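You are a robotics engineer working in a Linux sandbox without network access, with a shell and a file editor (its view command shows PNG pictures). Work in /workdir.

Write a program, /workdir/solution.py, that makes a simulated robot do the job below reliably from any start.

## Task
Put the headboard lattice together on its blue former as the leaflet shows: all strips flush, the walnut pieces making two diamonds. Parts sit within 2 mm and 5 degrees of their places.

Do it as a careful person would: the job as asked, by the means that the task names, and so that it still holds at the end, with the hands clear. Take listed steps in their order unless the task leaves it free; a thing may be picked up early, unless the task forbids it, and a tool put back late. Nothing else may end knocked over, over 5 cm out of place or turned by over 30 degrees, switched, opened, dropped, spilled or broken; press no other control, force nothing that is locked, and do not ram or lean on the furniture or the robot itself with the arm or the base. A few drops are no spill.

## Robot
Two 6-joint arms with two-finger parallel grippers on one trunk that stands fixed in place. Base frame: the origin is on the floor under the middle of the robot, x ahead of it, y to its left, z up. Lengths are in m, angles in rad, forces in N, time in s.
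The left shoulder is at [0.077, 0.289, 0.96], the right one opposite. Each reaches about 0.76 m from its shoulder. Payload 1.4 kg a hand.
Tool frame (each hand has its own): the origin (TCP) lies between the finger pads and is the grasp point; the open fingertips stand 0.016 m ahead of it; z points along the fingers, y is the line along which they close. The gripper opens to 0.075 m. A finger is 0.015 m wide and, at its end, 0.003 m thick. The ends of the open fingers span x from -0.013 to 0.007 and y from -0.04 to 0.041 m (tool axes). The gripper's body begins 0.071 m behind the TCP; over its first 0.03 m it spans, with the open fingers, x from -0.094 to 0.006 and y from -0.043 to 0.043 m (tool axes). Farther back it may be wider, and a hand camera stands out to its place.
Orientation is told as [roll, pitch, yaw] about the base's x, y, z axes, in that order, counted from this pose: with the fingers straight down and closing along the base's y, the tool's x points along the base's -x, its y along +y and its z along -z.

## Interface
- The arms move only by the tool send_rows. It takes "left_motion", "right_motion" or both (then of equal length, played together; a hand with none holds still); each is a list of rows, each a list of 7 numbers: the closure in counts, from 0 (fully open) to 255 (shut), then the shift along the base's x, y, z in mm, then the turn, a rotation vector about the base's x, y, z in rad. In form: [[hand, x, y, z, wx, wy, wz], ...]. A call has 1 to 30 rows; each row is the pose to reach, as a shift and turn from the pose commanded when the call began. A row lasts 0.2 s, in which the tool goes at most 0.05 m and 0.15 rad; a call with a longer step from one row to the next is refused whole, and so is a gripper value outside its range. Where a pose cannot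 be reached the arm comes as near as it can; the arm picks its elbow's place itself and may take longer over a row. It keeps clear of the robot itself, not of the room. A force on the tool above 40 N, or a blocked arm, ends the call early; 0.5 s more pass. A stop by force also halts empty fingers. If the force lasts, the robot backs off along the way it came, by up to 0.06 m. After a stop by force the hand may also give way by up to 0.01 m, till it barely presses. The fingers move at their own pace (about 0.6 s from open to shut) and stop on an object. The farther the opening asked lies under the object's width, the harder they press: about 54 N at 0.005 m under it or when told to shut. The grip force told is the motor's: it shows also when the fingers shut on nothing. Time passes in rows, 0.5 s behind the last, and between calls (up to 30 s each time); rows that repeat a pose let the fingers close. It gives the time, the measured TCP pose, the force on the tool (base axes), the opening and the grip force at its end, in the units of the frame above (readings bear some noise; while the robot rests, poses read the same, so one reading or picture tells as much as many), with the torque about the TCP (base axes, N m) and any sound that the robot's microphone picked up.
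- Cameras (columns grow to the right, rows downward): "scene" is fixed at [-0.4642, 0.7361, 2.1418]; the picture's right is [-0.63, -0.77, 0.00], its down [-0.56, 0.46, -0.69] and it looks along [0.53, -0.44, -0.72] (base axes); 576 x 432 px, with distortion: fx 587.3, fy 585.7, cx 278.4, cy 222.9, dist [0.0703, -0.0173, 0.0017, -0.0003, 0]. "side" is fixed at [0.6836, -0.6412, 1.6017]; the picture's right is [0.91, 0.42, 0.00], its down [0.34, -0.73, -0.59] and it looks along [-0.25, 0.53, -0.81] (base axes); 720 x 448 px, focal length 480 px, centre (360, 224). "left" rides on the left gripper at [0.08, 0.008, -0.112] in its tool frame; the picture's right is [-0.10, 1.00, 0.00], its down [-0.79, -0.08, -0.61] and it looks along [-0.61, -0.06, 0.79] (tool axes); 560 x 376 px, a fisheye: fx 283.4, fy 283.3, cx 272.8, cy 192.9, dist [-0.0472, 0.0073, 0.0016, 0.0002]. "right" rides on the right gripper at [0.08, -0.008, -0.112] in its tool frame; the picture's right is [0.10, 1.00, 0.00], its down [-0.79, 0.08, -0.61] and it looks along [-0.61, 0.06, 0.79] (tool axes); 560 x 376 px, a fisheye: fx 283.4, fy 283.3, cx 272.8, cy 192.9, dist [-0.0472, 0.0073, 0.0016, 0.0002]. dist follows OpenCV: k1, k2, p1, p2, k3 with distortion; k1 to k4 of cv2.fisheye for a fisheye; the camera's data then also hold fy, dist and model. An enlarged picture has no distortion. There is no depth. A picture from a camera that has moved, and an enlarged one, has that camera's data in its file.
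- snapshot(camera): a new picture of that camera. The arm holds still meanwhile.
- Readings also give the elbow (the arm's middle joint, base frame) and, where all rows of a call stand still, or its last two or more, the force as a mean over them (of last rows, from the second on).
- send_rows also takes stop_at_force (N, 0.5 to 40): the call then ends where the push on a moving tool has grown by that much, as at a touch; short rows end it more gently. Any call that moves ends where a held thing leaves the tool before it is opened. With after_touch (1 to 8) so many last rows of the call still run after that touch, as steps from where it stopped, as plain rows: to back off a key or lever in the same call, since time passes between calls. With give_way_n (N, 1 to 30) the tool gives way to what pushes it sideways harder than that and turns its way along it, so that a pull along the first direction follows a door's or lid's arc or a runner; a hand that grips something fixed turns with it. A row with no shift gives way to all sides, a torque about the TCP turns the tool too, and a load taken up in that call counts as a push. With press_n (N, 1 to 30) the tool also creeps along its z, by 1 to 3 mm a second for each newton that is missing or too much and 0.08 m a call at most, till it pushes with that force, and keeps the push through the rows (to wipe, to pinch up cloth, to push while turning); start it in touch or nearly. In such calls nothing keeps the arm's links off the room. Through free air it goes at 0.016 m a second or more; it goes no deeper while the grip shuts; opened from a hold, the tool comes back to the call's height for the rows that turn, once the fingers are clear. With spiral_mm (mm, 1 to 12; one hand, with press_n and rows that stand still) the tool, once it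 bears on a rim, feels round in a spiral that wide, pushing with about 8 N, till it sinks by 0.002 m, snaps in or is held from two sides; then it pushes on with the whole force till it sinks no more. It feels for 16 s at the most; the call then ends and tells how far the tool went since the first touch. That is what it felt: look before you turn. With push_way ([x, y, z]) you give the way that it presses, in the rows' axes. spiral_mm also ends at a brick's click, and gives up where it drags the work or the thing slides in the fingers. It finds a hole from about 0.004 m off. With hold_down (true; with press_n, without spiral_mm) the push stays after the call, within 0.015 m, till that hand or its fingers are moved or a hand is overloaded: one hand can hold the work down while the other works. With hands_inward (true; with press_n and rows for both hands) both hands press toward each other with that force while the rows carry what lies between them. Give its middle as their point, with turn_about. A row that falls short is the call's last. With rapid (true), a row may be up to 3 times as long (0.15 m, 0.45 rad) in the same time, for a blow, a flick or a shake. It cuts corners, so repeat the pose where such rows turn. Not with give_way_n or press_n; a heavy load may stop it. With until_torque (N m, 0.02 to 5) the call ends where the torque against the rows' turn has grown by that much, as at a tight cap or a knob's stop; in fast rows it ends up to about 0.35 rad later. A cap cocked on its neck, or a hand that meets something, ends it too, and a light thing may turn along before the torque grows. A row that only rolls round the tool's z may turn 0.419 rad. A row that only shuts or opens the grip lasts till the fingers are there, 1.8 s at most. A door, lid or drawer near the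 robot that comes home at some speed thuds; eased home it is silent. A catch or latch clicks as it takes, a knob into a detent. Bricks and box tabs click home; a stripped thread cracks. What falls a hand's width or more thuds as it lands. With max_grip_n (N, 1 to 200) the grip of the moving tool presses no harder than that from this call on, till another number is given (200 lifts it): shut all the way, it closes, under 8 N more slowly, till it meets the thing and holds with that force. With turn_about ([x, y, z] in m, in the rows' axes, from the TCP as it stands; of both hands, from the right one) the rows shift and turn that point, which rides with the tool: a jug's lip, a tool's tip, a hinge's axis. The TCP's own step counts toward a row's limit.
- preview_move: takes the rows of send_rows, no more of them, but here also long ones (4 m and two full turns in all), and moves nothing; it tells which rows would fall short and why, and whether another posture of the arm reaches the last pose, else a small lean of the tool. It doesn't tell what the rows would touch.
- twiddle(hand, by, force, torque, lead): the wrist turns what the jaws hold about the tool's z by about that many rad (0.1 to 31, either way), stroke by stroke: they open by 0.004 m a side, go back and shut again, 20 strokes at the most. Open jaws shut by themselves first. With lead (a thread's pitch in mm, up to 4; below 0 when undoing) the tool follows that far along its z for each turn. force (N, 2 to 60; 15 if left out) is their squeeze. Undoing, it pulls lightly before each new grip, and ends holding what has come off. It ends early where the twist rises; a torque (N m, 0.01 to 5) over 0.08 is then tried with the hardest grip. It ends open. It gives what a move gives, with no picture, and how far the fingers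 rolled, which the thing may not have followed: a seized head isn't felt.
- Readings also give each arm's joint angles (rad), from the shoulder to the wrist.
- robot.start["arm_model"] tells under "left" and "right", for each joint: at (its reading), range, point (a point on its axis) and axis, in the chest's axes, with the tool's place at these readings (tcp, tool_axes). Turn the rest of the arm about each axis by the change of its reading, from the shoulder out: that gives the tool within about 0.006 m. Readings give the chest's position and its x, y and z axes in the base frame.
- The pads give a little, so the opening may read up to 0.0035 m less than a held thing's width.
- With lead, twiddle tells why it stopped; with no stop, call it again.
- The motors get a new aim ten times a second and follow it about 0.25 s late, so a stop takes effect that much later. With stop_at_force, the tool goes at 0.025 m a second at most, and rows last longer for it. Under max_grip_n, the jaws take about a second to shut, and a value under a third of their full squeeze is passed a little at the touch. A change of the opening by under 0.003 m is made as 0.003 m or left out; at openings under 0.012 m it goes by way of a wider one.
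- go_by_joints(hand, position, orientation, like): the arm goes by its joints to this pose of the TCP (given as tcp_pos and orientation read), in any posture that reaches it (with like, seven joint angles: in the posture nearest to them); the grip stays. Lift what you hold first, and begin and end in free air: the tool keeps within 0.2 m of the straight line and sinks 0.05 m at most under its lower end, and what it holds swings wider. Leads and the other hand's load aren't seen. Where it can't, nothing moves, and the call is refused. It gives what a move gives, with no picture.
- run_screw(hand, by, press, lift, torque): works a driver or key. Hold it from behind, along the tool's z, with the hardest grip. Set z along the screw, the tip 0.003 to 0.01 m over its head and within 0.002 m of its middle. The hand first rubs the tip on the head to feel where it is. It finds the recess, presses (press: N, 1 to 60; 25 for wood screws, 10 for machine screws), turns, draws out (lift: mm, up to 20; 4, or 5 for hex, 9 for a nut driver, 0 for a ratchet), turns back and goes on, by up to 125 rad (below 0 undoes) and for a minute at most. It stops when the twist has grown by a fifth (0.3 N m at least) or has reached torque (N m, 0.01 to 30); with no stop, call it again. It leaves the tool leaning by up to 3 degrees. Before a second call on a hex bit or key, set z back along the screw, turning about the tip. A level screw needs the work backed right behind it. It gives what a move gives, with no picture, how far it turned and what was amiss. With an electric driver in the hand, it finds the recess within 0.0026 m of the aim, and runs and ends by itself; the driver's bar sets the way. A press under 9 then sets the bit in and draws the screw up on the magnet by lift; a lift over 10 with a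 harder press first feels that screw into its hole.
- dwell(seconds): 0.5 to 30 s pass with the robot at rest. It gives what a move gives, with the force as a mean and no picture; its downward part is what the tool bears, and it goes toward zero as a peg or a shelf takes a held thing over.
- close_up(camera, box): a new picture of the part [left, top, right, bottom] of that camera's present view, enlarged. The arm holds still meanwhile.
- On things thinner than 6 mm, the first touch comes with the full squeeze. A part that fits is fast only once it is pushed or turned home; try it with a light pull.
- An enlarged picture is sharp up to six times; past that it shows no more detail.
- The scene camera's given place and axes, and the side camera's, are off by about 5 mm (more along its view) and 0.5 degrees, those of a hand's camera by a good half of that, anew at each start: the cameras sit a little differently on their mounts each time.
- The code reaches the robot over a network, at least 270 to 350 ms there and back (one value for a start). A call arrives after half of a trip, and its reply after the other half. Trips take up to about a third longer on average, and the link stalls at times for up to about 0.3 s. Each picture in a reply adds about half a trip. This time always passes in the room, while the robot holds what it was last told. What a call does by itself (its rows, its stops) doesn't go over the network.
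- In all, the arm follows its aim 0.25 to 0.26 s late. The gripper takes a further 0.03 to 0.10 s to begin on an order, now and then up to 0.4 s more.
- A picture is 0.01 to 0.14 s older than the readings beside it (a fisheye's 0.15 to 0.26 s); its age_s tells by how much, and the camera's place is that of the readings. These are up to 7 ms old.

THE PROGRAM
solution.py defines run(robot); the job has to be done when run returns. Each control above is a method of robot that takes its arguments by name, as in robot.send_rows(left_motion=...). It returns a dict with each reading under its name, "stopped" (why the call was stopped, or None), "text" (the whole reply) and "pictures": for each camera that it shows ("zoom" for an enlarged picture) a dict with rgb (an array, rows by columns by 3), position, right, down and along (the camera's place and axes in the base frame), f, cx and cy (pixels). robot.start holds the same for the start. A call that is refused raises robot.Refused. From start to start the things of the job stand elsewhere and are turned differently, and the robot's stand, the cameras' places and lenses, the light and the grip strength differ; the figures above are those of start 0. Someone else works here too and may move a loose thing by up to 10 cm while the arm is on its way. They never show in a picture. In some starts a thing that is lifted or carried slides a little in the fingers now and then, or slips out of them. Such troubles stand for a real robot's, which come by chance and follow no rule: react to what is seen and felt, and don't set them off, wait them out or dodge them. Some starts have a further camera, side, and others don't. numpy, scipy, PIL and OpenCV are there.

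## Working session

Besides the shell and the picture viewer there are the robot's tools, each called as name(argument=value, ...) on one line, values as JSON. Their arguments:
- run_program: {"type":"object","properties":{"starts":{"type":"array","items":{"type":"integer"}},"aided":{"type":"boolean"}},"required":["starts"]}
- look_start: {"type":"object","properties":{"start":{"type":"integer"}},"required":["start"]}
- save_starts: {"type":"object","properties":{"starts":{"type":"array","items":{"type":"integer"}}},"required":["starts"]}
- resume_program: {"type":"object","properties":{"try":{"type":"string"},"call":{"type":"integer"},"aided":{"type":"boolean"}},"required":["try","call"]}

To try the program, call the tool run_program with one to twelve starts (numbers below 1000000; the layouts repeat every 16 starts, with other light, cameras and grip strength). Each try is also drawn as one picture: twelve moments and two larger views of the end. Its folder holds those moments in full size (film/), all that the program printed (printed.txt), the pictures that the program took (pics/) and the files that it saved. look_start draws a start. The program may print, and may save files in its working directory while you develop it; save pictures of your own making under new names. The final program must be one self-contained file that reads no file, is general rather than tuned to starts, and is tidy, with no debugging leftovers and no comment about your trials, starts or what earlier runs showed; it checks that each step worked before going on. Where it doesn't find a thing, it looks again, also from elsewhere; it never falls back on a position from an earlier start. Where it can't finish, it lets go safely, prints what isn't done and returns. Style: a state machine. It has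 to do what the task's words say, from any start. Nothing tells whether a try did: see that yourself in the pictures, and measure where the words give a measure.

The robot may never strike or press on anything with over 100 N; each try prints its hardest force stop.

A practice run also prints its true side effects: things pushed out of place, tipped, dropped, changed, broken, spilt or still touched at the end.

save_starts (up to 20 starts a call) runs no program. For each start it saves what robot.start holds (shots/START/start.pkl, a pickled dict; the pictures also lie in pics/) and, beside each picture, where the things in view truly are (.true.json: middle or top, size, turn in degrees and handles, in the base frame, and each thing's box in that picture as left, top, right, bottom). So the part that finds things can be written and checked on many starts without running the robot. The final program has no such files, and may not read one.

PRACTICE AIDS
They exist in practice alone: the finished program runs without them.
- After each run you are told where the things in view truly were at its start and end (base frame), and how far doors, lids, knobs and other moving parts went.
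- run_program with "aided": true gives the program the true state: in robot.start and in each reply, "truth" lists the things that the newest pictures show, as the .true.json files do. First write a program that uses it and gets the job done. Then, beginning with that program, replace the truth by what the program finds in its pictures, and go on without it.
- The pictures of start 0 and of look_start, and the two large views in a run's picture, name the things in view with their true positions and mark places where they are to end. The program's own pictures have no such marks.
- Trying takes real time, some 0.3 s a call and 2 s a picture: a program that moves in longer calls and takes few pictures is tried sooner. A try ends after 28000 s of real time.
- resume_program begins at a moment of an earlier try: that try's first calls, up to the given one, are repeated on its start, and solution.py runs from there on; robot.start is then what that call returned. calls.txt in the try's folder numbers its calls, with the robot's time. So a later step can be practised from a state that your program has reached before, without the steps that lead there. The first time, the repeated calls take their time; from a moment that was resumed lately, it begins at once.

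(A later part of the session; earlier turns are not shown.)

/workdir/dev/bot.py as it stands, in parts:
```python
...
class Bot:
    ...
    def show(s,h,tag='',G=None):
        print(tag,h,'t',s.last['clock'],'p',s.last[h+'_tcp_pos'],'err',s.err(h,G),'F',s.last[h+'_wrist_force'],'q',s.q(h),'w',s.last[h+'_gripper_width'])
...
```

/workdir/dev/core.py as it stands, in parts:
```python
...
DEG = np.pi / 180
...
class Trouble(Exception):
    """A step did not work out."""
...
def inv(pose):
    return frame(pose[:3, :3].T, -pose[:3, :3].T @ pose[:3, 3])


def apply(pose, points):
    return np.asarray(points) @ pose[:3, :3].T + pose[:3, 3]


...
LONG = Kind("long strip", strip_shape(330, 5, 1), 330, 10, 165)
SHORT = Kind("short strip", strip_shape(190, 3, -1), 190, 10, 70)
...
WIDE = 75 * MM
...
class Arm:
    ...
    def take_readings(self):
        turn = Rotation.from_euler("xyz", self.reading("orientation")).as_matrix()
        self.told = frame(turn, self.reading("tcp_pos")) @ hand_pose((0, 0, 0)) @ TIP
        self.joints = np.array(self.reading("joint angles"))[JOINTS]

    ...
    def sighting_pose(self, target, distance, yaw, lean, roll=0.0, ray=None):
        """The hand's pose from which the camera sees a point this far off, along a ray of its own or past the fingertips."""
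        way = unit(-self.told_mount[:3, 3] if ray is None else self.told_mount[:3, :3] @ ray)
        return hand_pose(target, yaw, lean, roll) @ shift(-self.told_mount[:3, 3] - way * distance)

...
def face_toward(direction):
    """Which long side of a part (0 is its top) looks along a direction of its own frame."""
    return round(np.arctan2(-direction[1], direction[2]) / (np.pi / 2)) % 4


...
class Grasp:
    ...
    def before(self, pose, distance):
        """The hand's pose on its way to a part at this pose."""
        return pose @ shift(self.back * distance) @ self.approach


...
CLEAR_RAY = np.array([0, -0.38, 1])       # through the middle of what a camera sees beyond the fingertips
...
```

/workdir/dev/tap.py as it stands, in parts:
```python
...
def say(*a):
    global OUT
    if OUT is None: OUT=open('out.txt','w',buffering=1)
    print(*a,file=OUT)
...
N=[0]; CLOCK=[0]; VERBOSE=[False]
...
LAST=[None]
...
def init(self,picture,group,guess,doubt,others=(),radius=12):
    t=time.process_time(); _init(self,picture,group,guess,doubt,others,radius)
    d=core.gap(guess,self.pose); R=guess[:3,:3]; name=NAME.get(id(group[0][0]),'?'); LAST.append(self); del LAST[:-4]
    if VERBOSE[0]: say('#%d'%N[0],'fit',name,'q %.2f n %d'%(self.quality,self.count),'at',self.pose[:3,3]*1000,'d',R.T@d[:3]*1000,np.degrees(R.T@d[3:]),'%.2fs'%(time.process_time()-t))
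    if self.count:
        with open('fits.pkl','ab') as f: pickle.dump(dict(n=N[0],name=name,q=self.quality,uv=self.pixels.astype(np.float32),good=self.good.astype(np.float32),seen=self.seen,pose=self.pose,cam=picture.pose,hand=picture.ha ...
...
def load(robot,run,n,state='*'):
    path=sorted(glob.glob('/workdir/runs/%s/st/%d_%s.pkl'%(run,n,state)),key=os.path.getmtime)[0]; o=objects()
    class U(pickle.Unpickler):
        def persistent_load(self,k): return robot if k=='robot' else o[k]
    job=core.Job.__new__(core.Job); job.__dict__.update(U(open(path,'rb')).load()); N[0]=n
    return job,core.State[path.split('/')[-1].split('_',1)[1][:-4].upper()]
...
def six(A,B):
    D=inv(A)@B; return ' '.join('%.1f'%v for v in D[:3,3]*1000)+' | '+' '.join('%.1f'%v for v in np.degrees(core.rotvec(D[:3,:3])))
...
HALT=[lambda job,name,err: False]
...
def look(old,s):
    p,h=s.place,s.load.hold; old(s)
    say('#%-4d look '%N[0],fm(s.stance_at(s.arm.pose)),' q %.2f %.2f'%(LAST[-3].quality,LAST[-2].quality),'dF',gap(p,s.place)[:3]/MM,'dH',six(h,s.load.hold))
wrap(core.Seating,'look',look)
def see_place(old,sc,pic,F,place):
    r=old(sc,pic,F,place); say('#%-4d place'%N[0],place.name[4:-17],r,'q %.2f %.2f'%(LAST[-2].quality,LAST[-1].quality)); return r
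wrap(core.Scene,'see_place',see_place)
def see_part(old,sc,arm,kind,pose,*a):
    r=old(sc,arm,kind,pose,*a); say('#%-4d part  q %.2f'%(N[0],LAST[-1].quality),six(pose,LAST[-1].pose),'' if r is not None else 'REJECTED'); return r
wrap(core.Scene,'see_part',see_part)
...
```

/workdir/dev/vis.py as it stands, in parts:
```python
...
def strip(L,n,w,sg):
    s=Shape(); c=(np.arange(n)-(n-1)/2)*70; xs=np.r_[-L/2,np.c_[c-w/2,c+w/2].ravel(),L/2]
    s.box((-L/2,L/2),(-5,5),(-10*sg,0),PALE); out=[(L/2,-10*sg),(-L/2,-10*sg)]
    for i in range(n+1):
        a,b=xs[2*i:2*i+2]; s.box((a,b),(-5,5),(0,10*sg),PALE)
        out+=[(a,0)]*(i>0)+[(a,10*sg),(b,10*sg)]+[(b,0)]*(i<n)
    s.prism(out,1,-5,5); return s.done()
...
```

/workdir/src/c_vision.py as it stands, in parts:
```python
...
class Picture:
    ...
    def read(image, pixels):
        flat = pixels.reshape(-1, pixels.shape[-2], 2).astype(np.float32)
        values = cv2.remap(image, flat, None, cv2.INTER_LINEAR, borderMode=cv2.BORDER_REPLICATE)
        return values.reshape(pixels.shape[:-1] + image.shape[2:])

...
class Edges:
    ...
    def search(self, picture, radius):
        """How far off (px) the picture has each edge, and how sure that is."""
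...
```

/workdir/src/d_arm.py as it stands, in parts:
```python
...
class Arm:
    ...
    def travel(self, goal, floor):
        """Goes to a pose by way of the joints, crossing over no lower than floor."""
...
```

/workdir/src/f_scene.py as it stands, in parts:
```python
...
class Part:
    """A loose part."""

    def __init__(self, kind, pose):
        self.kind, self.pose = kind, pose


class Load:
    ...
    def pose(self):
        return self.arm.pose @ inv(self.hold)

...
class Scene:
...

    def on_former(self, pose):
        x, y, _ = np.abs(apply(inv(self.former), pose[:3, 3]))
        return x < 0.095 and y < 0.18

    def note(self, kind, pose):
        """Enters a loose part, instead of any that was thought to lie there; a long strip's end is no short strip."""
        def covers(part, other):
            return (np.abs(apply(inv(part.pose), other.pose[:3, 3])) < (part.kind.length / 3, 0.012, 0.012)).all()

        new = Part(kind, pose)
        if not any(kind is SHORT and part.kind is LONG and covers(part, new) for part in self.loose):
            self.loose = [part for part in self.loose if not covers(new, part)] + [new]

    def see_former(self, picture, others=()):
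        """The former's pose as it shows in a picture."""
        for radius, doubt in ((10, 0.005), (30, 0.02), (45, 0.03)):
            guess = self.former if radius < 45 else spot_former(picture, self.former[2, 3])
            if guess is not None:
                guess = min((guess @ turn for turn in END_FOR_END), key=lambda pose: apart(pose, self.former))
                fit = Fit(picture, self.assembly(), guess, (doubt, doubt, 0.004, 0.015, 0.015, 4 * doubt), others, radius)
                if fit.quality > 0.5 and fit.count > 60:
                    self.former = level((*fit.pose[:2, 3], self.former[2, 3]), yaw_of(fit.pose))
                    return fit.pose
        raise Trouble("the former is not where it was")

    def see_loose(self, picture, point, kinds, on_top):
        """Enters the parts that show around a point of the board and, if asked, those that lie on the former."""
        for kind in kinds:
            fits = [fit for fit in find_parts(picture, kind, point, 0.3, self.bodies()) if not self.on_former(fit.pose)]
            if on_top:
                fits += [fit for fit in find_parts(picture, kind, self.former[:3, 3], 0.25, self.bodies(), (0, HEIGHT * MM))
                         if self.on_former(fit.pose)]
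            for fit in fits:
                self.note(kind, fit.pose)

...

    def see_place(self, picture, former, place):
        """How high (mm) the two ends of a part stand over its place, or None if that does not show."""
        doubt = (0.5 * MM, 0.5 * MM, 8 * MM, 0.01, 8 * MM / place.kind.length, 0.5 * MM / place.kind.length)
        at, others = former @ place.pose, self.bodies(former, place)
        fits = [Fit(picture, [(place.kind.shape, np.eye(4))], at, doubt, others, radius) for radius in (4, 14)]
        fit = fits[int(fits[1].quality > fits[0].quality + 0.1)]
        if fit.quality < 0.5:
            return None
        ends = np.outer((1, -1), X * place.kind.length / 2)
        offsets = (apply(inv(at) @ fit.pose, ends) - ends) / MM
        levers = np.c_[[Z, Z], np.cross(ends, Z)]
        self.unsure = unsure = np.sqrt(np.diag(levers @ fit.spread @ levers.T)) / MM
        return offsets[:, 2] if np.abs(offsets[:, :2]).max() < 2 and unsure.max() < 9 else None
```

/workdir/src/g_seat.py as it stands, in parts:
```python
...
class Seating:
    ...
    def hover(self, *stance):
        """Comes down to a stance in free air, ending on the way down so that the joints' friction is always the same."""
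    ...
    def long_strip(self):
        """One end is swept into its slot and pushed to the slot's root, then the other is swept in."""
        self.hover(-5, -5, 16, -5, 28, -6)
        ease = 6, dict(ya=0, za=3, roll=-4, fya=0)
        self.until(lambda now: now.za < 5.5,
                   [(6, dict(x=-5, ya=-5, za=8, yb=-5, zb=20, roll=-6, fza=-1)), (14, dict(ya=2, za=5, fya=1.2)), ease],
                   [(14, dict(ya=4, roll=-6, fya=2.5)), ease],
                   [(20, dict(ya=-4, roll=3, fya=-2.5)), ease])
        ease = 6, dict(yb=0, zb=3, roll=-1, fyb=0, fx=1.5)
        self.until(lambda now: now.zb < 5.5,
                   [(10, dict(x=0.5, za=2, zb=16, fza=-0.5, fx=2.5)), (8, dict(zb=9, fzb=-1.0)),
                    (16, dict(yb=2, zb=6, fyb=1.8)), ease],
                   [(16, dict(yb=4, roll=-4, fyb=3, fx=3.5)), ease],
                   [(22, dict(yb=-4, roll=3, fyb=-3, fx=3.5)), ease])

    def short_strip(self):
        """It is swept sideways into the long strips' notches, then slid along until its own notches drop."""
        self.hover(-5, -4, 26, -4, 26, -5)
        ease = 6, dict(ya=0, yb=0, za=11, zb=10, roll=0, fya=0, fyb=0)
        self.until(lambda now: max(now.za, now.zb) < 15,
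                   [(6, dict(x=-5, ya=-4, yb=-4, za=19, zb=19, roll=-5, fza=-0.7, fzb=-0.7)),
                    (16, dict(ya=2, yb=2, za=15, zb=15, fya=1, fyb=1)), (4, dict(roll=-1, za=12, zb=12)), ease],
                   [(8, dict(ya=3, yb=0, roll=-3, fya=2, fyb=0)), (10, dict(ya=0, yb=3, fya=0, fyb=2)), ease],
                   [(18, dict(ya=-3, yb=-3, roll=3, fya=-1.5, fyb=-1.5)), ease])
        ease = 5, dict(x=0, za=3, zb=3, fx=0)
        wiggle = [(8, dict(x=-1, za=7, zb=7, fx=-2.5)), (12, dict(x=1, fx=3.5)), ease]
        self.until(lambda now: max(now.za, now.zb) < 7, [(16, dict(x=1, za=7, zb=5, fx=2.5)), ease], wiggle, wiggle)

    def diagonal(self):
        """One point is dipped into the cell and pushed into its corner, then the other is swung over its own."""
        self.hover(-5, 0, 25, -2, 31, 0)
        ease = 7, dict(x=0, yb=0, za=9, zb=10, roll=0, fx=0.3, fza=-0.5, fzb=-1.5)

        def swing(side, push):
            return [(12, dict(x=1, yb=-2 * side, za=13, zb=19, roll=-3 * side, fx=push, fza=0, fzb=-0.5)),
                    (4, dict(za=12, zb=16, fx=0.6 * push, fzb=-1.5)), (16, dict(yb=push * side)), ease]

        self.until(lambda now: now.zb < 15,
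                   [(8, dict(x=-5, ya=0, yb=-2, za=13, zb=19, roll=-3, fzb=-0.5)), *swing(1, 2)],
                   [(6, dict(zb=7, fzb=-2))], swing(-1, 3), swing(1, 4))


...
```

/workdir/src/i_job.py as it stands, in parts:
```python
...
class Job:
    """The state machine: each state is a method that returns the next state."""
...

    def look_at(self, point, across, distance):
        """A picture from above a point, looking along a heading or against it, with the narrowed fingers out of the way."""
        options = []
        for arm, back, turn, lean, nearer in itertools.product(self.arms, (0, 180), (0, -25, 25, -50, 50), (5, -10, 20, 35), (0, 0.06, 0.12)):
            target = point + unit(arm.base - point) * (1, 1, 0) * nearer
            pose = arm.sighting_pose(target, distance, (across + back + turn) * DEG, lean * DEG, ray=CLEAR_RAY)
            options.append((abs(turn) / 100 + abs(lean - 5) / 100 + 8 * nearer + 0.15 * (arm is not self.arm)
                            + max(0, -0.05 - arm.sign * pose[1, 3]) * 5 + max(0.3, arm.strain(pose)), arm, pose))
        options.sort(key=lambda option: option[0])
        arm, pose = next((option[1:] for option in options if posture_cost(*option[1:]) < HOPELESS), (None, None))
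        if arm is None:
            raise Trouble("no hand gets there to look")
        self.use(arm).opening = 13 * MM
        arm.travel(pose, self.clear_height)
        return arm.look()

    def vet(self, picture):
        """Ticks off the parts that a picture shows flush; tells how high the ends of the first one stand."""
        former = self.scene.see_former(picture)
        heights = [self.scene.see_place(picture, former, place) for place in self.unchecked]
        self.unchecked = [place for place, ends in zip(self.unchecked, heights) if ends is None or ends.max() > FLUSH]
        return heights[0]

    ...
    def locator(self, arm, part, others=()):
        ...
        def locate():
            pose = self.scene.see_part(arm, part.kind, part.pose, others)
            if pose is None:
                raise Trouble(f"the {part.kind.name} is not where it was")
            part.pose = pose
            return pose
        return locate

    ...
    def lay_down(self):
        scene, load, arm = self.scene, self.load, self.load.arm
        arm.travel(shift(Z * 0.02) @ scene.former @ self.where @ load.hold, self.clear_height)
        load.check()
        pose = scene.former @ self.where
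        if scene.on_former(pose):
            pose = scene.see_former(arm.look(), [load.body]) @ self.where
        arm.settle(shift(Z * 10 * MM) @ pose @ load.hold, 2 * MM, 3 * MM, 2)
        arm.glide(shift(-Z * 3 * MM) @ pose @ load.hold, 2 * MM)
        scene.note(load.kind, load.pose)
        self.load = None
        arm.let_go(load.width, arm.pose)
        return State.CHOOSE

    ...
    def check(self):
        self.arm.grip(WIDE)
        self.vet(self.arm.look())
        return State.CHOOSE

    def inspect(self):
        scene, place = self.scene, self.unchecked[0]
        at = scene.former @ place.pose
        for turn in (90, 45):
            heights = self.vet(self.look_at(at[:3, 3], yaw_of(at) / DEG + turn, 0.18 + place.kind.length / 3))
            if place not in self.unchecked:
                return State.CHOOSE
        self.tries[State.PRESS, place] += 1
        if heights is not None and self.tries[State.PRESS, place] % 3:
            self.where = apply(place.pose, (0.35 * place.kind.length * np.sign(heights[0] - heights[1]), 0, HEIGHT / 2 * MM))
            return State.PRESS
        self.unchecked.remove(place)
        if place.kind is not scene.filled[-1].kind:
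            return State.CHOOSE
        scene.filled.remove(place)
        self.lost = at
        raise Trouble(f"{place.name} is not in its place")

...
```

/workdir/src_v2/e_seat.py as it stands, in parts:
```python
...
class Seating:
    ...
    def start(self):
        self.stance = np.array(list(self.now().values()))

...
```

```bash
cd /workdir && python - <<'EOF'
p='/workdir/src/f_scene.py'; s=open(p).read()
s=s.replace('''    def see_place(self, picture, former, place):
        """How high (mm) the two ends of a part stand over its place, or None if that does not show."""''','''    def see_place(self, picture, former, place, within):
        """How high (mm) the two ends of a part stand over its place, or None if that does not show to within so much."""''')
s=s.replace("self.unsure = unsure =","unsure =").replace("unsure.max() < 9","unsure.max() < within")
s=s.replace('''    """A loose part."""

    def __init__(self, kind, pose):
        self.kind, self.pose = kind, pose
''','''    """A loose part, and how well it was seen."""

    def __init__(self, kind, pose, quality=1.0):
        self.kind, self.pose, self.quality = kind, pose, quality

    def covers(self, other):
        return (np.abs(apply(inv(self.pose), other.pose[:3, 3])) < (self.kind.length / 3, 0.014, 0.02)).all()
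''')
a=s.index("    def note("); b=s.index("    def see_former(")
s=s[:a]+'''    def note(self, new):
        """Enters a loose part, unless it has been seen better or is only a stretch of a long strip."""
        if not any(part.covers(new) and (part.quality > new.quality if part.kind is new.kind else part.kind is LONG and new.kind is SHORT)
                   for part in self.loose):
            self.loose = [part for part in self.loose if not new.covers(part)] + [new]

'''+s[b:]
s=s.replace("self.note(kind, fit.pose)","self.note(Part(kind, fit.pose, fit.quality))")
open(p,'w').write(s)

p='/workdir/src/g_seat.py'; s=open(p).read()
s=s.replace("self.hover(-5, -5, 16, -5, 28, -6)","self.hover(-7, -5, 16, -5, 28, -6)").replace("dict(x=-5, ya=-5, za=8","dict(x=-7, ya=-5, za=8")
s=s.replace("self.hover(-5, -4, 26, -4, 26, -5)","self.hover(-11, -4, 26, -4, 26, -5)").replace("dict(x=-5, ya=-4, yb=-4","dict(x=-11, ya=-4, yb=-4").replace("[(16, dict(x=1, za=7, zb=5, fx=2.5)), ease]","[(20, dict(x=1, za=7, zb=5, fx=2.5)), ease]")
s=s.replace("self.hover(-5, 0, 25, -2, 31, 0)","self.hover(-9, 0, 25, -2, 31, 0)").replace("dict(x=-5, ya=0, yb=-2","dict(x=-9, ya=0, yb=-2").replace("return [(12, dict(x=1, yb=-2 * side","return [(14, dict(x=1, yb=-2 * side")
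open(p,'w').write(s)

p='/workdir/src/i_job.py'; s=open(p).read()
s=s.replace("scene.note(load.kind, load.pose)","scene.note(Part(load.kind, load.pose))")
s=s.replace("def look_at(self, point, across, distance):","def look_at(self, point, across, distance, detail=None):").replace("""        arm.travel(pose, self.clear_height)
        return arm.look()

    def vet""","""        arm.travel(pose, self.clear_height)
        return arm.look(detail)

    def vet""")
s=s.replace("heights = [self.scene.see_place(picture, former, place) for place in self.unchecked]","heights = [self.scene.see_place(picture, former, place, 0.9 if i else 2) for i, place in enumerate(self.unchecked)]")
s=s.replace("""        self.vet(self.arm.look())
""","""        self.vet(self.arm.look(self.scene.corners(self.unchecked[0])))
""")
s=s.replace("0.18 + place.kind.length / 3))","0.2 + place.kind.length / 4, scene.corners(place)))")
s=s.replace("""            part.pose = pose
            return pose
""","""            before, part.pose = part.pose, pose
            if face_toward(before[2]) != face_toward(pose[2]) and not others:
                self.scene.note(Part(part.kind, pose))
                self.lost = None
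                raise Trouble(f"the {part.kind.name} lies otherwise than it seemed")
            return pose
""")
open(p,'w').write(s)
p='/workdir/src/f_scene.py'; s=open(p).read()
s=s.replace('''    def on_former(self, pose):''','''    def corners(self, place):
        return apply(self.former @ place.pose, place.kind.shape.corners)

    def on_former(self, pose):''')
open(p,'w').write(s)
p='/workdir/dev/tap.py'; s=open(p).read()
s=s.replace("def see_place(old,sc,pic,F,place):\n    r=old(sc,pic,F,place); say(","def see_place(old,sc,pic,F,place,w):\n    r=old(sc,pic,F,place,w)\n    if w>1 or r is not None and r.max()>core.FLUSH: say(")
s=s.replace("r=old(sc,arm,kind,pose,*a); say('#%-4d part  q %.2f'%(N[0],LAST[-1].quality),six(pose,LAST[-1].pose),'' if r is not None else 'REJECTED'); return r","del LAST[:]; r=old(sc,arm,kind,pose,*a); b=max(LAST,key=lambda f:f.quality); say('#%-4d part  q %.2f'%(N[0],b.quality),six(pose,b.pose if r is None else r),'' if r is not None else 'REJECTED'); return r").replace("del LAST[:-4]","del LAST[:-30]")
open(p,'w').write(s)
EOF
./build.sh; cat > dev/sol_full.py <<'EOF'
import sys; sys.path.insert(0,'/workdir/dev')
from tap import *
@guard
def run(robot):
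    count=[0]
    def halt(job,name,err):
        count[0]+=err is not None
        return count[0]>=5
    HALT[0]=halt
    core.Job(robot).run()
EOF
cp dev/sol_full.py solution.py
```

```text
(no output)
```

run_program(starts=[2,9,6,1,4,13])

```text
start 2: the program ran to its end; ended at 1089 s after 425 calls; force stops 0; side effects: none; picture: runs/027_start2/film.png
truly, at the start (base frame, m): long lattice strip middle [0.242, -0.059, 0.749], turned 84.0 degrees; long lattice strip middle [0.291, -0.1, 0.749], turned -90.0 degrees; long lattice strip middle [0.332, -0.1, 0.749], turned -90.0 degrees; short lattice strip middle [0.4, 0.116, 0.749], turned -90.0 degrees; short lattice strip middle [0.4, 0.156, 0.749], turned -90.0 degrees; short lattice strip middle [0.4, 0.196, 0.749], turned -90.0 degrees; short lattice strip middle [0.4, 0.236, 0.749], turned -90.0 degrees; short lattice strip middle [0.4, 0.276, 0.749], turned -90.0 degrees; walnut diagonal middle [0.328, -0.326, 0.749], turned -34.0 degrees; walnut diagonal middle [0.241, -0.398, 0.749], turned -141.0 degrees; walnut diagonal middle [0.34, -0.396, 0.749], turned 0.0 degrees; walnut diagonal middle [0.264, -0.481, 0.734], turned 176.0 degrees; walnut diagonal middle [0.547, -0.458, 0.749], turned 127.0 degrees; walnut diagonal middle [0.472, -0.452, 0.749], turned -44.0 degrees; walnut diagonal middle [0.528, -0.318, 0.749], turned 176.0 degrees; walnut diagonal middle [0.233, -0.31, 0.749], turned 161.0 degrees
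truly, at the end (base frame, m): long lattice strip middle [0.39, -0.101, 0.774], turned 90.0 degrees; long lattice strip middle [0.46, -0.101, 0.774], turned -90.0 degrees; long lattice strip middle [0.531, -0.101, 0.774], turned -90.0 degrees; short lattice strip middle [0.46, -0.171, 0.774], turned -90.0 degrees; short lattice strip middle [0.46, -0.241, 0.774], turned -90.0 degrees; short lattice strip middle [0.46, -0.101, 0.774], turned -90.0 degrees; short lattice strip middle [0.461, 0.039, 0.774], turned -90.0 degrees; short lattice strip middle [0.46, -0.031, 0.774], turned -90.0 degrees; walnut diagonal middle [0.495, -0.207, 0.774], turned 45.0 degrees; walnut diagonal middle [0.241, -0.398, 0.749], turned -141.0 degrees; walnut diagonal middle [0.425, 0.004, 0.774], turned 45.0 degrees; walnut diagonal middle [0.264, -0.481, 0.734], turned 176.0 degrees; walnut diagonal middle [0.425, -0.066, 0.774], turned 135.0 degrees; walnut diagonal middle [0.425, -0.136, 0.774], turned 45.0 degrees; walnut diagonal middle [0.425, -0.206, 0.774], turned 135.0 degrees; walnut diagonal middle [0.233, -0.31, 0.749], turned 161.0 degrees
Could not pick a part up: the long strip is not where it was
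Could not guide the part into its place: the short strip does not go in
Could not guide the part into its place: the short strip does not go in
Could not pick a part up: the right arm was stopped: out of reach

start 9: the program ran to its end; ended at 1155 s after 410 calls; force stops 0; side effects: none; picture: runs/027_start9/film.png
truly, at the start (base frame, m): long lattice strip middle [0.35, -0.1, 0.749], turned -90.0 degrees; long lattice strip middle [0.391, -0.1, 0.749], turned -90.0 degrees; long lattice strip middle [0.432, -0.1, 0.749], turned -90.0 degrees; short lattice strip middle [0.462, 0.107, 0.749], turned 95.0 degrees; short lattice strip middle [0.446, 0.163, 0.749], turned -85.0 degrees; short lattice strip middle [0.5, 0.196, 0.749], turned -90.0 degrees; short lattice strip middle [0.5, 0.236, 0.749], turned -90.0 degrees; short lattice strip middle [0.53, 0.275, 0.749], turned 94.0 degrees; walnut diagonal middle [0.469, -0.387, 0.749], turned 35.0 degrees; walnut diagonal middle [0.536, -0.349, 0.749], turned -93.0 degrees; walnut diagonal middle [0.737, -0.402, 0.74], turned -40.0 degrees; walnut diagonal middle [0.338, -0.439, 0.749], turned -143.0 degrees; walnut diagonal middle [0.341, -0.373, 0.749], turned 153.0 degrees; walnut diagonal middle [0.654, -0.394, 0.749], turned -75.0 degrees; walnut diagonal middle [0.338, -0.313, 0.749], turned 29.0 degrees; walnut diagonal middle [0.441, -0.476, 0.734], turned 175.0 degrees
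truly, at the end (base frame, m): long lattice strip middle [0.415, -0.103, 0.774], turned -91.0 degrees; long lattice strip middle [0.485, -0.104, 0.774], turned -91.0 degrees; long lattice strip middle [0.555, -0.105, 0.774], turned -91.0 degrees; short lattice strip middle [0.483, -0.244, 0.774], turned 89.0 degrees; short lattice strip middle [0.485, -0.174, 0.774], turned -91.0 degrees; short lattice strip middle [0.487, -0.034, 0.774], turned -91.0 degrees; short lattice strip middle [0.486, -0.104, 0.774], turned -91.0 degrees; short lattice strip middle [0.53, 0.275, 0.749], turned 94.0 degrees; walnut diagonal middle [0.469, -0.387, 0.749], turned 35.0 degrees; walnut diagonal middle [0.536, -0.349, 0.749], turned -93.0 degrees; walnut diagonal middle [0.737, -0.402, 0.74], turned -40.0 degrees; walnut diagonal middle [0.338, -0.439, 0.749], turned -143.0 degrees; walnut diagonal middle [0.341, -0.373, 0.749], turned 153.0 degrees; walnut diagonal middle [0.654, -0.394, 0.749], turned -75.0 degrees; walnut diagonal middle [0.338, -0.313, 0.749], turned 29.0 degrees; walnut diagonal middle [0.441, -0.476, 0.734], turned 175.0 degrees
Could not pick a part up: the fingers do not get down beside the short strip
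Could not pick a part up: the short strip is not where it was
Could not guide the part into its place: the short strip does not go in
Could not look the lattice over: the short strip at x 0, y 140 mm of the former is not in its place

start 6: the program ran to its end; ended at 1053 s after 425 calls; force stops 0; side effects: none; picture: runs/027_start6/film.png
truly, at the start (base frame, m): long lattice strip middle [0.35, 0.05, 0.749], turned -90.0 degrees; long lattice strip middle [0.391, 0.05, 0.749], turned -90.0 degrees; long lattice strip middle [0.432, 0.05, 0.749], turned -90.0 degrees; short lattice strip middle [0.5, 0.266, 0.749], turned -90.0 degrees; short lattice strip middle [0.5, 0.306, 0.749], turned -90.0 degrees; short lattice strip middle [0.5, 0.346, 0.749], turned -90.0 degrees; short lattice strip middle [0.5, 0.386, 0.749], turned -90.0 degrees; short lattice strip middle [0.5, 0.426, 0.749], turned -90.0 degrees; walnut diagonal middle [0.377, -0.177, 0.749], turned 5.0 degrees; walnut diagonal middle [0.588, -0.17, 0.749], turned 4.0 degrees; walnut diagonal middle [0.353, -0.262, 0.749], turned -71.0 degrees; walnut diagonal middle [0.471, -0.29, 0.749], turned 67.0 degrees; walnut diagonal middle [0.566, -0.256, 0.749], turned -38.0 degrees; walnut diagonal middle [0.56, -0.206, 0.749], turned 0.0 degrees; walnut diagonal middle [0.561, -0.324, 0.74], turned 165.0 degrees; walnut diagonal middle [0.646, -0.254, 0.749], turned 103.0 degrees
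truly, at the end (base frame, m): long lattice strip middle [0.534, 0.047, 0.774], turned -90.0 degrees; long lattice strip middle [0.394, 0.047, 0.774], turned -90.0 degrees; long lattice strip middle [0.464, 0.047, 0.774], turned -90.0 degrees; short lattice strip middle [0.464, 0.048, 0.774], turned -90.0 degrees; short lattice strip middle [0.464, 0.117, 0.774], turned -90.0 degrees; short lattice strip middle [0.464, -0.023, 0.774], turned -90.0 degrees; short lattice strip middle [0.464, 0.188, 0.774], turned -90.0 degrees; short lattice strip middle [0.464, -0.093, 0.774], turned -90.0 degrees; walnut diagonal middle [0.429, 0.152, 0.774], turned 45.0 degrees; walnut diagonal middle [0.428, 0.012, 0.774], turned 46.0 degrees; walnut diagonal middle [0.352, -0.262, 0.749], turned -71.0 degrees; walnut diagonal middle [0.47, -0.29, 0.749], turned 67.0 degrees; walnut diagonal middle [0.412, 0.028, 0.794], turned 46.0 degrees; walnut diagonal middle [0.429, -0.058, 0.774], turned -45.0 degrees; walnut diagonal middle [0.561, -0.324, 0.74], turned 165.0 degrees; walnut diagonal middle [0.645, -0.254, 0.749], turned 103.0 degrees
Could not look the lattice over: the walnut piece at x -35, y -35 mm of the former is not in its place
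Could not pick a part up: the walnut piece is not where it was
Could not pick a part up: the walnut piece is not where it was
Could not pick a part up: the walnut piece is not where it was

start 1: the program ran to its end; ended at 1456 s after 455 calls; force stops 0; side effects: none; picture: runs/027_start1/film.png
truly, at the start (base frame, m): long lattice strip middle [0.4, 0.0, 0.749], turned -90.0 degrees; long lattice strip middle [0.441, 0.0, 0.749], turned -90.0 degrees; long lattice strip middle [0.482, 0.0, 0.749], turned -90.0 degrees; short lattice strip middle [0.55, 0.216, 0.749], turned -90.0 degrees; short lattice strip middle [0.55, 0.256, 0.749], turned -90.0 degrees; short lattice strip middle [0.55, 0.296, 0.749], turned -90.0 degrees; short lattice strip middle [0.55, 0.336, 0.749], turned -90.0 degrees; short lattice strip middle [0.55, 0.376, 0.749], turned -90.0 degrees; walnut diagonal middle [0.427, -0.294, 0.749], turned -89.0 degrees; walnut diagonal middle [0.616, -0.344, 0.749], turned 9.0 degrees; walnut diagonal middle [0.49, -0.296, 0.749], turned 0.0 degrees; walnut diagonal middle [0.384, -0.258, 0.749], turned -82.0 degrees; walnut diagonal middle [0.497, -0.373, 0.734], turned -4.0 degrees; walnut diagonal middle [0.448, -0.199, 0.749], turned -9.0 degrees; walnut diagonal middle [0.689, -0.225, 0.749], turned 171.0 degrees; walnut diagonal middle [0.695, -0.296, 0.749], turned 6.0 degrees
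truly, at the end (base frame, m): long lattice strip middle [0.548, 0.005, 0.774], turned -90.0 degrees; long lattice strip middle [0.478, 0.005, 0.774], turned -90.0 degrees; long lattice strip middle [0.408, 0.005, 0.774], turned -90.0 degrees; short lattice strip middle [0.478, 0.005, 0.774], turned -90.0 degrees; short lattice strip middle [0.478, 0.145, 0.774], turned -90.0 degrees; short lattice strip middle [0.549, 0.296, 0.749], turned -90.0 degrees; short lattice strip middle [0.478, 0.075, 0.774], turned -90.0 degrees; short lattice strip middle [0.478, -0.065, 0.774], turned -90.0 degrees; walnut diagonal middle [0.426, -0.294, 0.749], turned -89.0 degrees; walnut diagonal middle [0.615, -0.344, 0.749], turned 9.0 degrees; walnut diagonal middle [0.489, -0.296, 0.749], turned 0.0 degrees; walnut diagonal middle [0.383, -0.258, 0.749], turned -82.0 degrees; walnut diagonal middle [0.497, -0.373, 0.734], turned -4.0 degrees; walnut diagonal middle [0.447, -0.199, 0.749], turned -9.0 degrees; walnut diagonal middle [0.688, -0.225, 0.749], turned 171.0 degrees; walnut diagonal middle [0.694, -0.296, 0.749], turned 6.0 degrees
Could not pick a part up: the long strip is not where it was
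Could not pick a part up: the short strip is not where it was
Could not pick a part up: the short strip is not where it was
Could not find the loose parts: no short strip is to be seen

start 4: the program ran to its end; ended at 1281 s after 526 calls; force stops 0; side effects: none; picture: runs/027_start4/film.png
truly, at the start (base frame, m): long lattice strip middle [0.4, -0.1, 0.749], turned -90.0 degrees; long lattice strip middle [0.441, -0.1, 0.749], turned -90.0 degrees; long lattice strip middle [0.482, -0.1, 0.749], turned -90.0 degrees; short lattice strip middle [0.508, 0.11, 0.749], turned 84.0 degrees; short lattice strip middle [0.55, 0.156, 0.749], turned -90.0 degrees; short lattice strip middle [0.55, 0.196, 0.749], turned -90.0 degrees; short lattice strip middle [0.55, 0.236, 0.749], turned -90.0 degrees; short lattice strip middle [0.55, 0.276, 0.749], turned -90.0 degrees; walnut diagonal middle [0.482, -0.359, 0.749], turned 125.0 degrees; walnut diagonal middle [0.698, -0.448, 0.749], turned 93.0 degrees; walnut diagonal middle [0.409, -0.427, 0.749], turned -16.0 degrees; walnut diagonal middle [0.383, -0.317, 0.749], turned -146.0 degrees; walnut diagonal middle [0.535, -0.359, 0.749], turned 87.0 degrees; walnut diagonal middle [0.61, -0.356, 0.749], turned 0.0 degrees; walnut diagonal middle [0.525, -0.458, 0.749], turned -177.0 degrees; walnut diagonal middle [0.695, -0.341, 0.749], turned 110.0 degrees
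truly, at the end (base frame, m): long lattice strip middle [0.53, -0.094, 0.774], turned -89.0 degrees; long lattice strip middle [0.39, -0.097, 0.774], turned -89.0 degrees; long lattice strip middle [0.46, -0.096, 0.774], turned -89.0 degrees; short lattice strip middle [0.461, -0.165, 0.774], turned 91.0 degrees; short lattice strip middle [0.459, -0.026, 0.774], turned -89.0 degrees; short lattice strip middle [0.46, -0.096, 0.774], turned -89.0 degrees; short lattice strip middle [0.458, 0.044, 0.774], turned -89.0 degrees; short lattice strip middle [0.463, -0.236, 0.774], turned -89.0 degrees; walnut diagonal middle [0.424, -0.061, 0.774], turned 135.0 degrees; walnut diagonal middle [0.697, -0.448, 0.749], turned 93.0 degrees; walnut diagonal middle [0.425, -0.131, 0.774], turned 47.0 degrees; walnut diagonal middle [0.382, -0.317, 0.749], turned -146.0 degrees; walnut diagonal middle [0.427, -0.201, 0.774], turned -45.0 degrees; walnut diagonal middle [0.497, -0.2, 0.774], turned 46.0 degrees; walnut diagonal middle [0.423, 0.009, 0.774], turned -134.0 degrees; walnut diagonal middle [0.685, -0.336, 0.743], turned 104.0 degrees
Could not guide the part into its place: the short strip does not go in
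Could not guide the part into its place: the short strip does not go in
Could not pick a part up: the walnut piece is not where it was
Could not pick a part up: the fingers do not get down beside the walnut piece

start 13: the program ran to its end; ended at 1260 s after 525 calls; force stops 0; side effects: la brace5 is still touched; picture: runs/027_start13/film.png
truly, at the start (base frame, m): long lattice strip middle [0.359, -0.309, 0.749], turned 89.0 degrees; long lattice strip middle [0.391, -0.1, 0.749], turned -90.0 degrees; long lattice strip middle [0.432, -0.1, 0.749], turned -90.0 degrees; short lattice strip middle [0.5, 0.116, 0.749], turned -90.0 degrees; short lattice strip middle [0.5, 0.156, 0.749], turned -90.0 degrees; short lattice strip middle [0.5, 0.196, 0.749], turned -90.0 degrees; short lattice strip middle [0.53, 0.241, 0.749], turned -88.0 degrees; short lattice strip middle [0.5, 0.276, 0.749], turned -90.0 degrees; walnut diagonal middle [0.44, -0.316, 0.749], turned 0.0 degrees; walnut diagonal middle [0.506, -0.348, 0.749], turned -169.0 degrees; walnut diagonal middle [0.43, -0.419, 0.749], turned -174.0 degrees; walnut diagonal middle [0.51, -0.472, 0.734], turned 2.0 degrees; walnut diagonal middle [0.584, -0.375, 0.749], turned -78.0 degrees; walnut diagonal middle [0.653, -0.351, 0.749], turned 136.0 degrees; walnut diagonal middle [0.66, -0.46, 0.743], turned 81.0 degrees; walnut diagonal middle [0.56, -0.436, 0.749], turned 0.0 degrees
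truly, at the end (base frame, m): long lattice strip middle [0.402, -0.096, 0.774], turned 90.0 degrees; long lattice strip middle [0.472, -0.096, 0.774], turned -90.0 degrees; long lattice strip middle [0.542, -0.095, 0.774], turned -90.0 degrees; short lattice strip middle [0.472, -0.165, 0.774], turned -89.0 degrees; short lattice strip middle [0.472, -0.096, 0.774], turned -90.0 degrees; short lattice strip middle [0.473, -0.236, 0.774], turned -89.0 degrees; short lattice strip middle [0.471, -0.026, 0.774], turned -89.0 degrees; short lattice strip middle [0.471, 0.045, 0.774], turned -90.0 degrees; walnut diagonal middle [0.436, -0.061, 0.774], turned -45.0 degrees; walnut diagonal middle [0.437, -0.201, 0.774], turned 135.0 degrees; walnut diagonal middle [0.436, -0.131, 0.774], turned -134.0 degrees; walnut diagonal middle [0.51, -0.472, 0.734], turned 2.0 degrees; walnut diagonal middle [0.507, -0.2, 0.774], turned 46.0 degrees; walnut diagonal middle [0.65, -0.353, 0.777], turned 136.0 degrees; walnut diagonal middle [0.66, -0.464, 0.742], turned 81.0 degrees; walnut diagonal middle [0.435, 0.009, 0.774], turned 46.0 degrees
Could not guide the part into its place: the short strip does not go in
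Could not guide the part into its place: the short strip does not go in
Could not look the lattice over: the walnut piece at x -35, y -105 mm of the former is not in its place
Could not pick a part up: the walnut piece lies otherwise than it seemed
```

```bash
cd /workdir; cat > dev/tr.py <<'EOF'
import sys,glob,re
# tr.py run[:start] [before] [pattern]
nb=int(sys.argv[2]) if len(sys.argv)>2 else 5; pat=sys.argv[3] if len(sys.argv)>3 else ''
for d in sorted(glob.glob('/workdir/runs/'+(sys.argv[1].replace(':','_start') if ':' in sys.argv[1] else sys.argv[1]+'_*'))):
    L=[l.rstrip() for l in open(d+'/out.txt') if 'found' not in l]; print('==',d.split('/')[-1]); last=-1
    for i,l in enumerate(L):
        if ('TROUBLE' in l or 'Traceback' in l) and re.search(pat,l):
            for j in range(max(i-nb,last+1),i+1): print(re.sub(' +',' ',L[j])[:130])
            last=i; print()
EOF
python dev/tr.py 027 7 "short strip does not go"
```

```text
== 027_start1
== 027_start13
#227 took w 8.8 -0.4 0.0 -0.1 | 0.0 -0.1 0.0
#229 SEAT right t557 short strip at x 0, y -70
#231 look x -9.5 A -7.2 48.6 B -7.0 49.7 r -5.7 q 0.83 0.60 dF [ 1.7 -0.2 -0.2] dH -0.8 0.1 2.0 | 0.3 -0.1 -0.0
#235 play x-15.9 A -0.9 14.9 B -1.0 16.7 r -0.2 f 1.8 0.9 2.9
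#236 play x-17.4 A -1.4 14.5 B -0.9 16.6 r -0.2 f 1.2 0.8 2.1
#237 play x-18.1 A -0.5 12.9 B -0.5 16.1 r 0.6 f 0.3 -0.6 1.9
#238 play x-15.8 A 0.7 32.8 B 0.6 30.6 r 0.9 f 0.4 0.0 -1.4
#238 TROUBLE in seat : the short strip does not go in

#238 RECOVER right t594
#240 SEAT right t595 short strip at x 0, y -70
#242 look x-14.9 A -3.7 43.1 B -3.8 44.6 r -4.3 q 0.81 0.79 dF [-0.3 0.7 0.4] dH 0.1 -0.0 -0.3 | -0.1 0.1 0.0
#246 play x-15.7 A 0.1 13.4 B -0.4 16.1 r -0.6 f 1.0 0.5 2.7
#247 play x-16.8 A 0.2 12.4 B -0.4 15.1 r -0.7 f 0.4 0.5 3.0
#248 play x-16.0 A 0.7 12.9 B 0.4 15.4 r 0.6 f 1.2 -1.0 2.2
#249 play x-13.5 A -1.1 32.7 B -1.5 31.3 r 0.3 f 0.3 -0.4 -1.5
#249 TROUBLE in seat : the short strip does not go in

== 027_start2
#182 SEAT right t459 short strip at x 0, y -70
#184 look x-11.6 A -6.7 48.1 B -5.5 48.2 r -5.4 q 0.82 0.77 dF [ 0.4 0.4 -0.2] dH -0.5 -0.1 0.3 | 0.0 -0.5 0.0
#188 play x-15.1 A -0.6 11.0 B -0.3 13.1 r -1.0 f 1.6 0.4 2.9
#189 play x -9.2 A 0.9 9.2 B 1.1 14.3 r -1.0 f 0.8 0.8 7.5
#190 play x -8.2 A 0.1 9.3 B -0.1 14.4 r -0.8 f 0.3 0.2 6.1
#191 play x -6.7 A -0.3 9.2 B -0.4 13.9 r -0.6 f 3.6 1.3 6.9
#192 play x -5.9 A -0.4 32.3 B -0.7 31.9 r -0.7 f 1.9 0.7 -1.0
#192 TROUBLE in seat : the short strip does not go in

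#255 took w 8.9 0.2 0.0 1.0 | 0.0 -0.0 0.0
#257 SEAT right t660 short strip at x 0, y -140
#259 look x-11.0 A -5.8 47.4 B -4.9 54.4 r -5.5 q 0.78 0.45 dF [ 0.5 0.4 -0.3] dH 1.9 -0.0 1.5 | -0.1 2.5 -0.0
#263 play x-14.8 A -0.9 12.4 B -0.5 15.3 r -0.5 f 1.0 0.6 1.7
#264 play x-14.9 A -0.8 12.3 B -0.3 15.1 r -0.7 f -0.6 0.3 1.0
#265 play x-15.7 A -0.6 11.4 B 0.0 15.1 r 0.1 f -0.6 -0.6 1.7
#266 play x-14.5 A -2.3 34.4 B -1.6 34.2 r 0.0 f -0.2 0.6 -1.6
#266 TROUBLE in seat : the short strip does not go in

== 027_start4
#247 took w 8.7 -0.2 0.0 0.2 | 0.0 0.1 0.0
#249 SEAT right t582 short strip at x 0, y -70
#251 look x -8.7 A -6.9 45.9 B -5.7 46.8 r -5.4 q 0.80 0.76 dF [ 1.6 -1.3 0.4] dH -0.3 -0.0 0.4 | 0.0 -0.2 0.1
#255 play x-18.5 A -0.7 15.1 B -0.8 17.2 r -0.7 f 0.4 0.5 2.7
#256 play x-18.6 A -1.2 14.0 B -0.8 15.6 r -1.2 f 1.5 1.3 3.2
#257 play x-19.2 A -0.2 13.0 B -0.5 15.3 r -0.3 f 0.0 -0.6 4.3
#258 play x-15.5 A 1.6 31.4 B 0.6 28.1 r 0.0 f -0.6 -0.6 -1.3
#258 TROUBLE in seat : the short strip does not go in

#262 look x-13.8 A -3.5 42.6 B -4.3 43.7 r -3.9 q 0.83 0.83 dF [-0.2 0.8 0.8] dH 0.1 0.1 -0.0 | 0.1 0.1 -0.2
#266 play x-15.4 A -0.5 12.8 B -1.6 15.6 r -0.5 f 0.4 0.8 2.6
#267 play x-16.0 A -1.2 12.4 B -1.4 14.5 r -0.6 f -1.0 1.3 1.9
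#268 play x -8.2 A 0.3 11.4 B 0.1 16.3 r 0.3 f 0.6 -0.7 6.7
#269 play x -7.5 A 0.8 11.2 B 0.2 16.1 r 0.0 f 1.6 -1.3 6.1
#270 play x -7.3 A 0.3 11.3 B -0.8 15.8 r -0.0 f 1.8 -0.9 6.1
#271 play x -5.4 A -0.5 34.6 B -1.3 33.5 r -0.6 f 1.1 -0.6 -0.9
#271 TROUBLE in seat : the short strip does not go in

== 027_start6
== 027_start9
#345 SEAT right t941 short strip at x 0, y -140
#347 look x-11.7 A -2.1 45.3 B -1.8 47.4 r -4.8 q 0.80 0.69 dF [-0.2 0.1 -0.2] dH -0.9 -0.1 0.3 | -0.1 0.7 -0.1
#351 play x -8.3 A -0.9 9.7 B -0.8 8.2 r -0.4 f 1.2 0.6 0.9
#352 play x -3.3 A -0.2 7.4 B 0.1 10.0 r -0.4 f -0.5 0.5 4.2
#353 play x -8.9 A -1.4 5.7 B -0.5 10.7 r -0.5 f -0.5 0.5 0.9
#354 play x -6.9 A -1.2 4.2 B -0.5 8.3 r -0.4 f -0.7 0.2 0.7
#355 play x -6.5 A -2.4 35.8 B -1.4 35.6 r -0.5 f -0.8 0.2 -1.4
#355 TROUBLE in seat : the short strip does not go in
```

```bash
cd /workdir && cat > solution.py <<'EOF'
import sys; sys.path.insert(0,'/workdir/dev')
from tap import *
from core import *
@guard
def run(robot):
    job,state=load(robot,'027_start2',182,'seat')
    job.left.readings.update({k:v for k,v in robot.start.items() if k!='pictures'})
    for a in job.arms: a.take_readings()
    say(np.round(job.load.hold*100)); say(job.load.hold[:3,3]*1000)
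    p=job.right.pose[:3,3]; job.left.opening=WIDE
    job.left.travel(job.left.sighting_pose(p,0.3,-90*DEG,25*DEG,ray=CLEAR_RAY),0.9)
    job.left.look(p+np.array([(-.1,-.02,-.02),(.1,.02,.03)]))
    job.right.look()
EOF
sed -n '/^#163/,/^#192/p' runs/027_start2/out.txt | cut -c1-130 | tail -16
```

```text
#163  play  x -0.4 A -1.3  -0.9 B -0.9  -2.0 r -0.2  f -0.9 -0.0  0.7
#166 CHECK left t428
#168  place short strip at x 0, y 70 [-0.5 -1. ] q 0.70 0.69
#169 CHOOSE 0.3s short strip [404 129 747 y1 up1.0] along -35 dir [ 0.5  0.  -0.9]
#169 PICK right t437
#172  part  q 0.73 4.4 2.5 3.2 | 1.0 -0.2 0.5 
#175  part  q 0.88 1.9 -1.2 -0.3 | 0.4 -0.1 -0.3 
#180  took  w 8.9 0.9 0.0 1.0 | 0.0 0.1 0.0
#182 SEAT right t459 short strip at x 0, y -70
#184  look  x-11.6 A -6.7  48.1 B -5.5  48.2 r -5.4  q 0.82 0.77 dF [ 0.4  0.4 -0.2] dH -0.5 -0.1 0.3 | 0.0 -0.5 0.0
#188  play  x-15.1 A -0.6  11.0 B -0.3  13.1 r -1.0  f  1.6  0.4  2.9
#189  play  x -9.2 A  0.9   9.2 B  1.1  14.3 r -1.0  f  0.8  0.8  7.5
#190  play  x -8.2 A  0.1   9.3 B -0.1  14.4 r -0.8  f  0.3  0.2  6.1
#191  play  x -6.7 A -0.3   9.2 B -0.4  13.9 r -0.6  f  3.6  1.3  6.9
#192  play  x -5.9 A -0.4  32.3 B -0.7  31.9 r -0.7  f  1.9  0.7 -1.0
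```

resume_program(try="027_start2", call=191)

```text
start 2: the program crashed; ended at 497 s after 0 calls; force stops 0; side effects: la cross0 is still touched; picture: runs/028_start2/film.png
truly, at the start (base frame, m): long lattice strip middle [0.242, -0.059, 0.749], turned 84.0 degrees; long lattice strip middle [0.291, -0.1, 0.749], turned -90.0 degrees; long lattice strip middle [0.332, -0.1, 0.749], turned -90.0 degrees; short lattice strip middle [0.4, 0.116, 0.749], turned -90.0 degrees; short lattice strip middle [0.4, 0.156, 0.749], turned -90.0 degrees; short lattice strip middle [0.4, 0.196, 0.749], turned -90.0 degrees; short lattice strip middle [0.4, 0.236, 0.749], turned -90.0 degrees; short lattice strip middle [0.4, 0.276, 0.749], turned -90.0 degrees; walnut diagonal middle [0.328, -0.326, 0.749], turned -34.0 degrees; walnut diagonal middle [0.241, -0.398, 0.749], turned -141.0 degrees; walnut diagonal middle [0.34, -0.396, 0.749], turned 0.0 degrees; walnut diagonal middle [0.264, -0.481, 0.734], turned 176.0 degrees; walnut diagonal middle [0.547, -0.458, 0.749], turned 127.0 degrees; walnut diagonal middle [0.472, -0.452, 0.749], turned -44.0 degrees; walnut diagonal middle [0.528, -0.318, 0.749], turned 176.0 degrees; walnut diagonal middle [0.233, -0.31, 0.749], turned 161.0 degrees
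truly, at the end (base frame, m): long lattice strip middle [0.391, -0.101, 0.774], turned 90.0 degrees; long lattice strip middle [0.462, -0.1, 0.774], turned -90.0 degrees; long lattice strip middle [0.532, -0.1, 0.774], turned -90.0 degrees; short lattice strip middle [0.467, -0.171, 0.784], turned -90.0 degrees; short lattice strip middle [0.4, 0.156, 0.749], turned -90.0 degrees; short lattice strip middle [0.461, -0.1, 0.774], turned -90.0 degrees; short lattice strip middle [0.4, 0.236, 0.749], turned -90.0 degrees; short lattice strip middle [0.461, -0.03, 0.774], turned -90.0 degrees; walnut diagonal middle [0.328, -0.326, 0.749], turned -34.0 degrees; walnut diagonal middle [0.241, -0.398, 0.749], turned -141.0 degrees; walnut diagonal middle [0.34, -0.396, 0.749], turned 0.0 degrees; walnut diagonal middle [0.264, -0.481, 0.734], turned 176.0 degrees; walnut diagonal middle [0.547, -0.458, 0.749], turned 127.0 degrees; walnut diagonal middle [0.472, -0.452, 0.749], turned -44.0 degrees; walnut diagonal middle [0.528, -0.318, 0.749], turned 176.0 degrees; walnut diagonal middle [0.233, -0.31, 0.749], turned 161.0 degrees
Traceback (most recent call last):
  File "/workdir/dev/tap.py", line 43, in run
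    try: fn(Tap(robot))
         ~~^^^^^^^^^^^^
  File "solution.py", line 11, in run
    job.left.travel(job.left.sighting_pose(p,0.3,-90*DEG,25*DEG,ray=CLEAR_RAY),0.9)
    ~~~~~~~~~~~~~~~^^^^^^^^^^^^^^^^^^^^^^^^^^^^^^^^^^^^^^^^^^^^^^^^^^^^^^^^^^^^^^^^
  File "/workdir/dev/core.py", line 720, in travel
    raise Trouble(f"a pose is out of the {self.side} arm's reach")
core.Trouble: a pose is out of the left arm's reach
```

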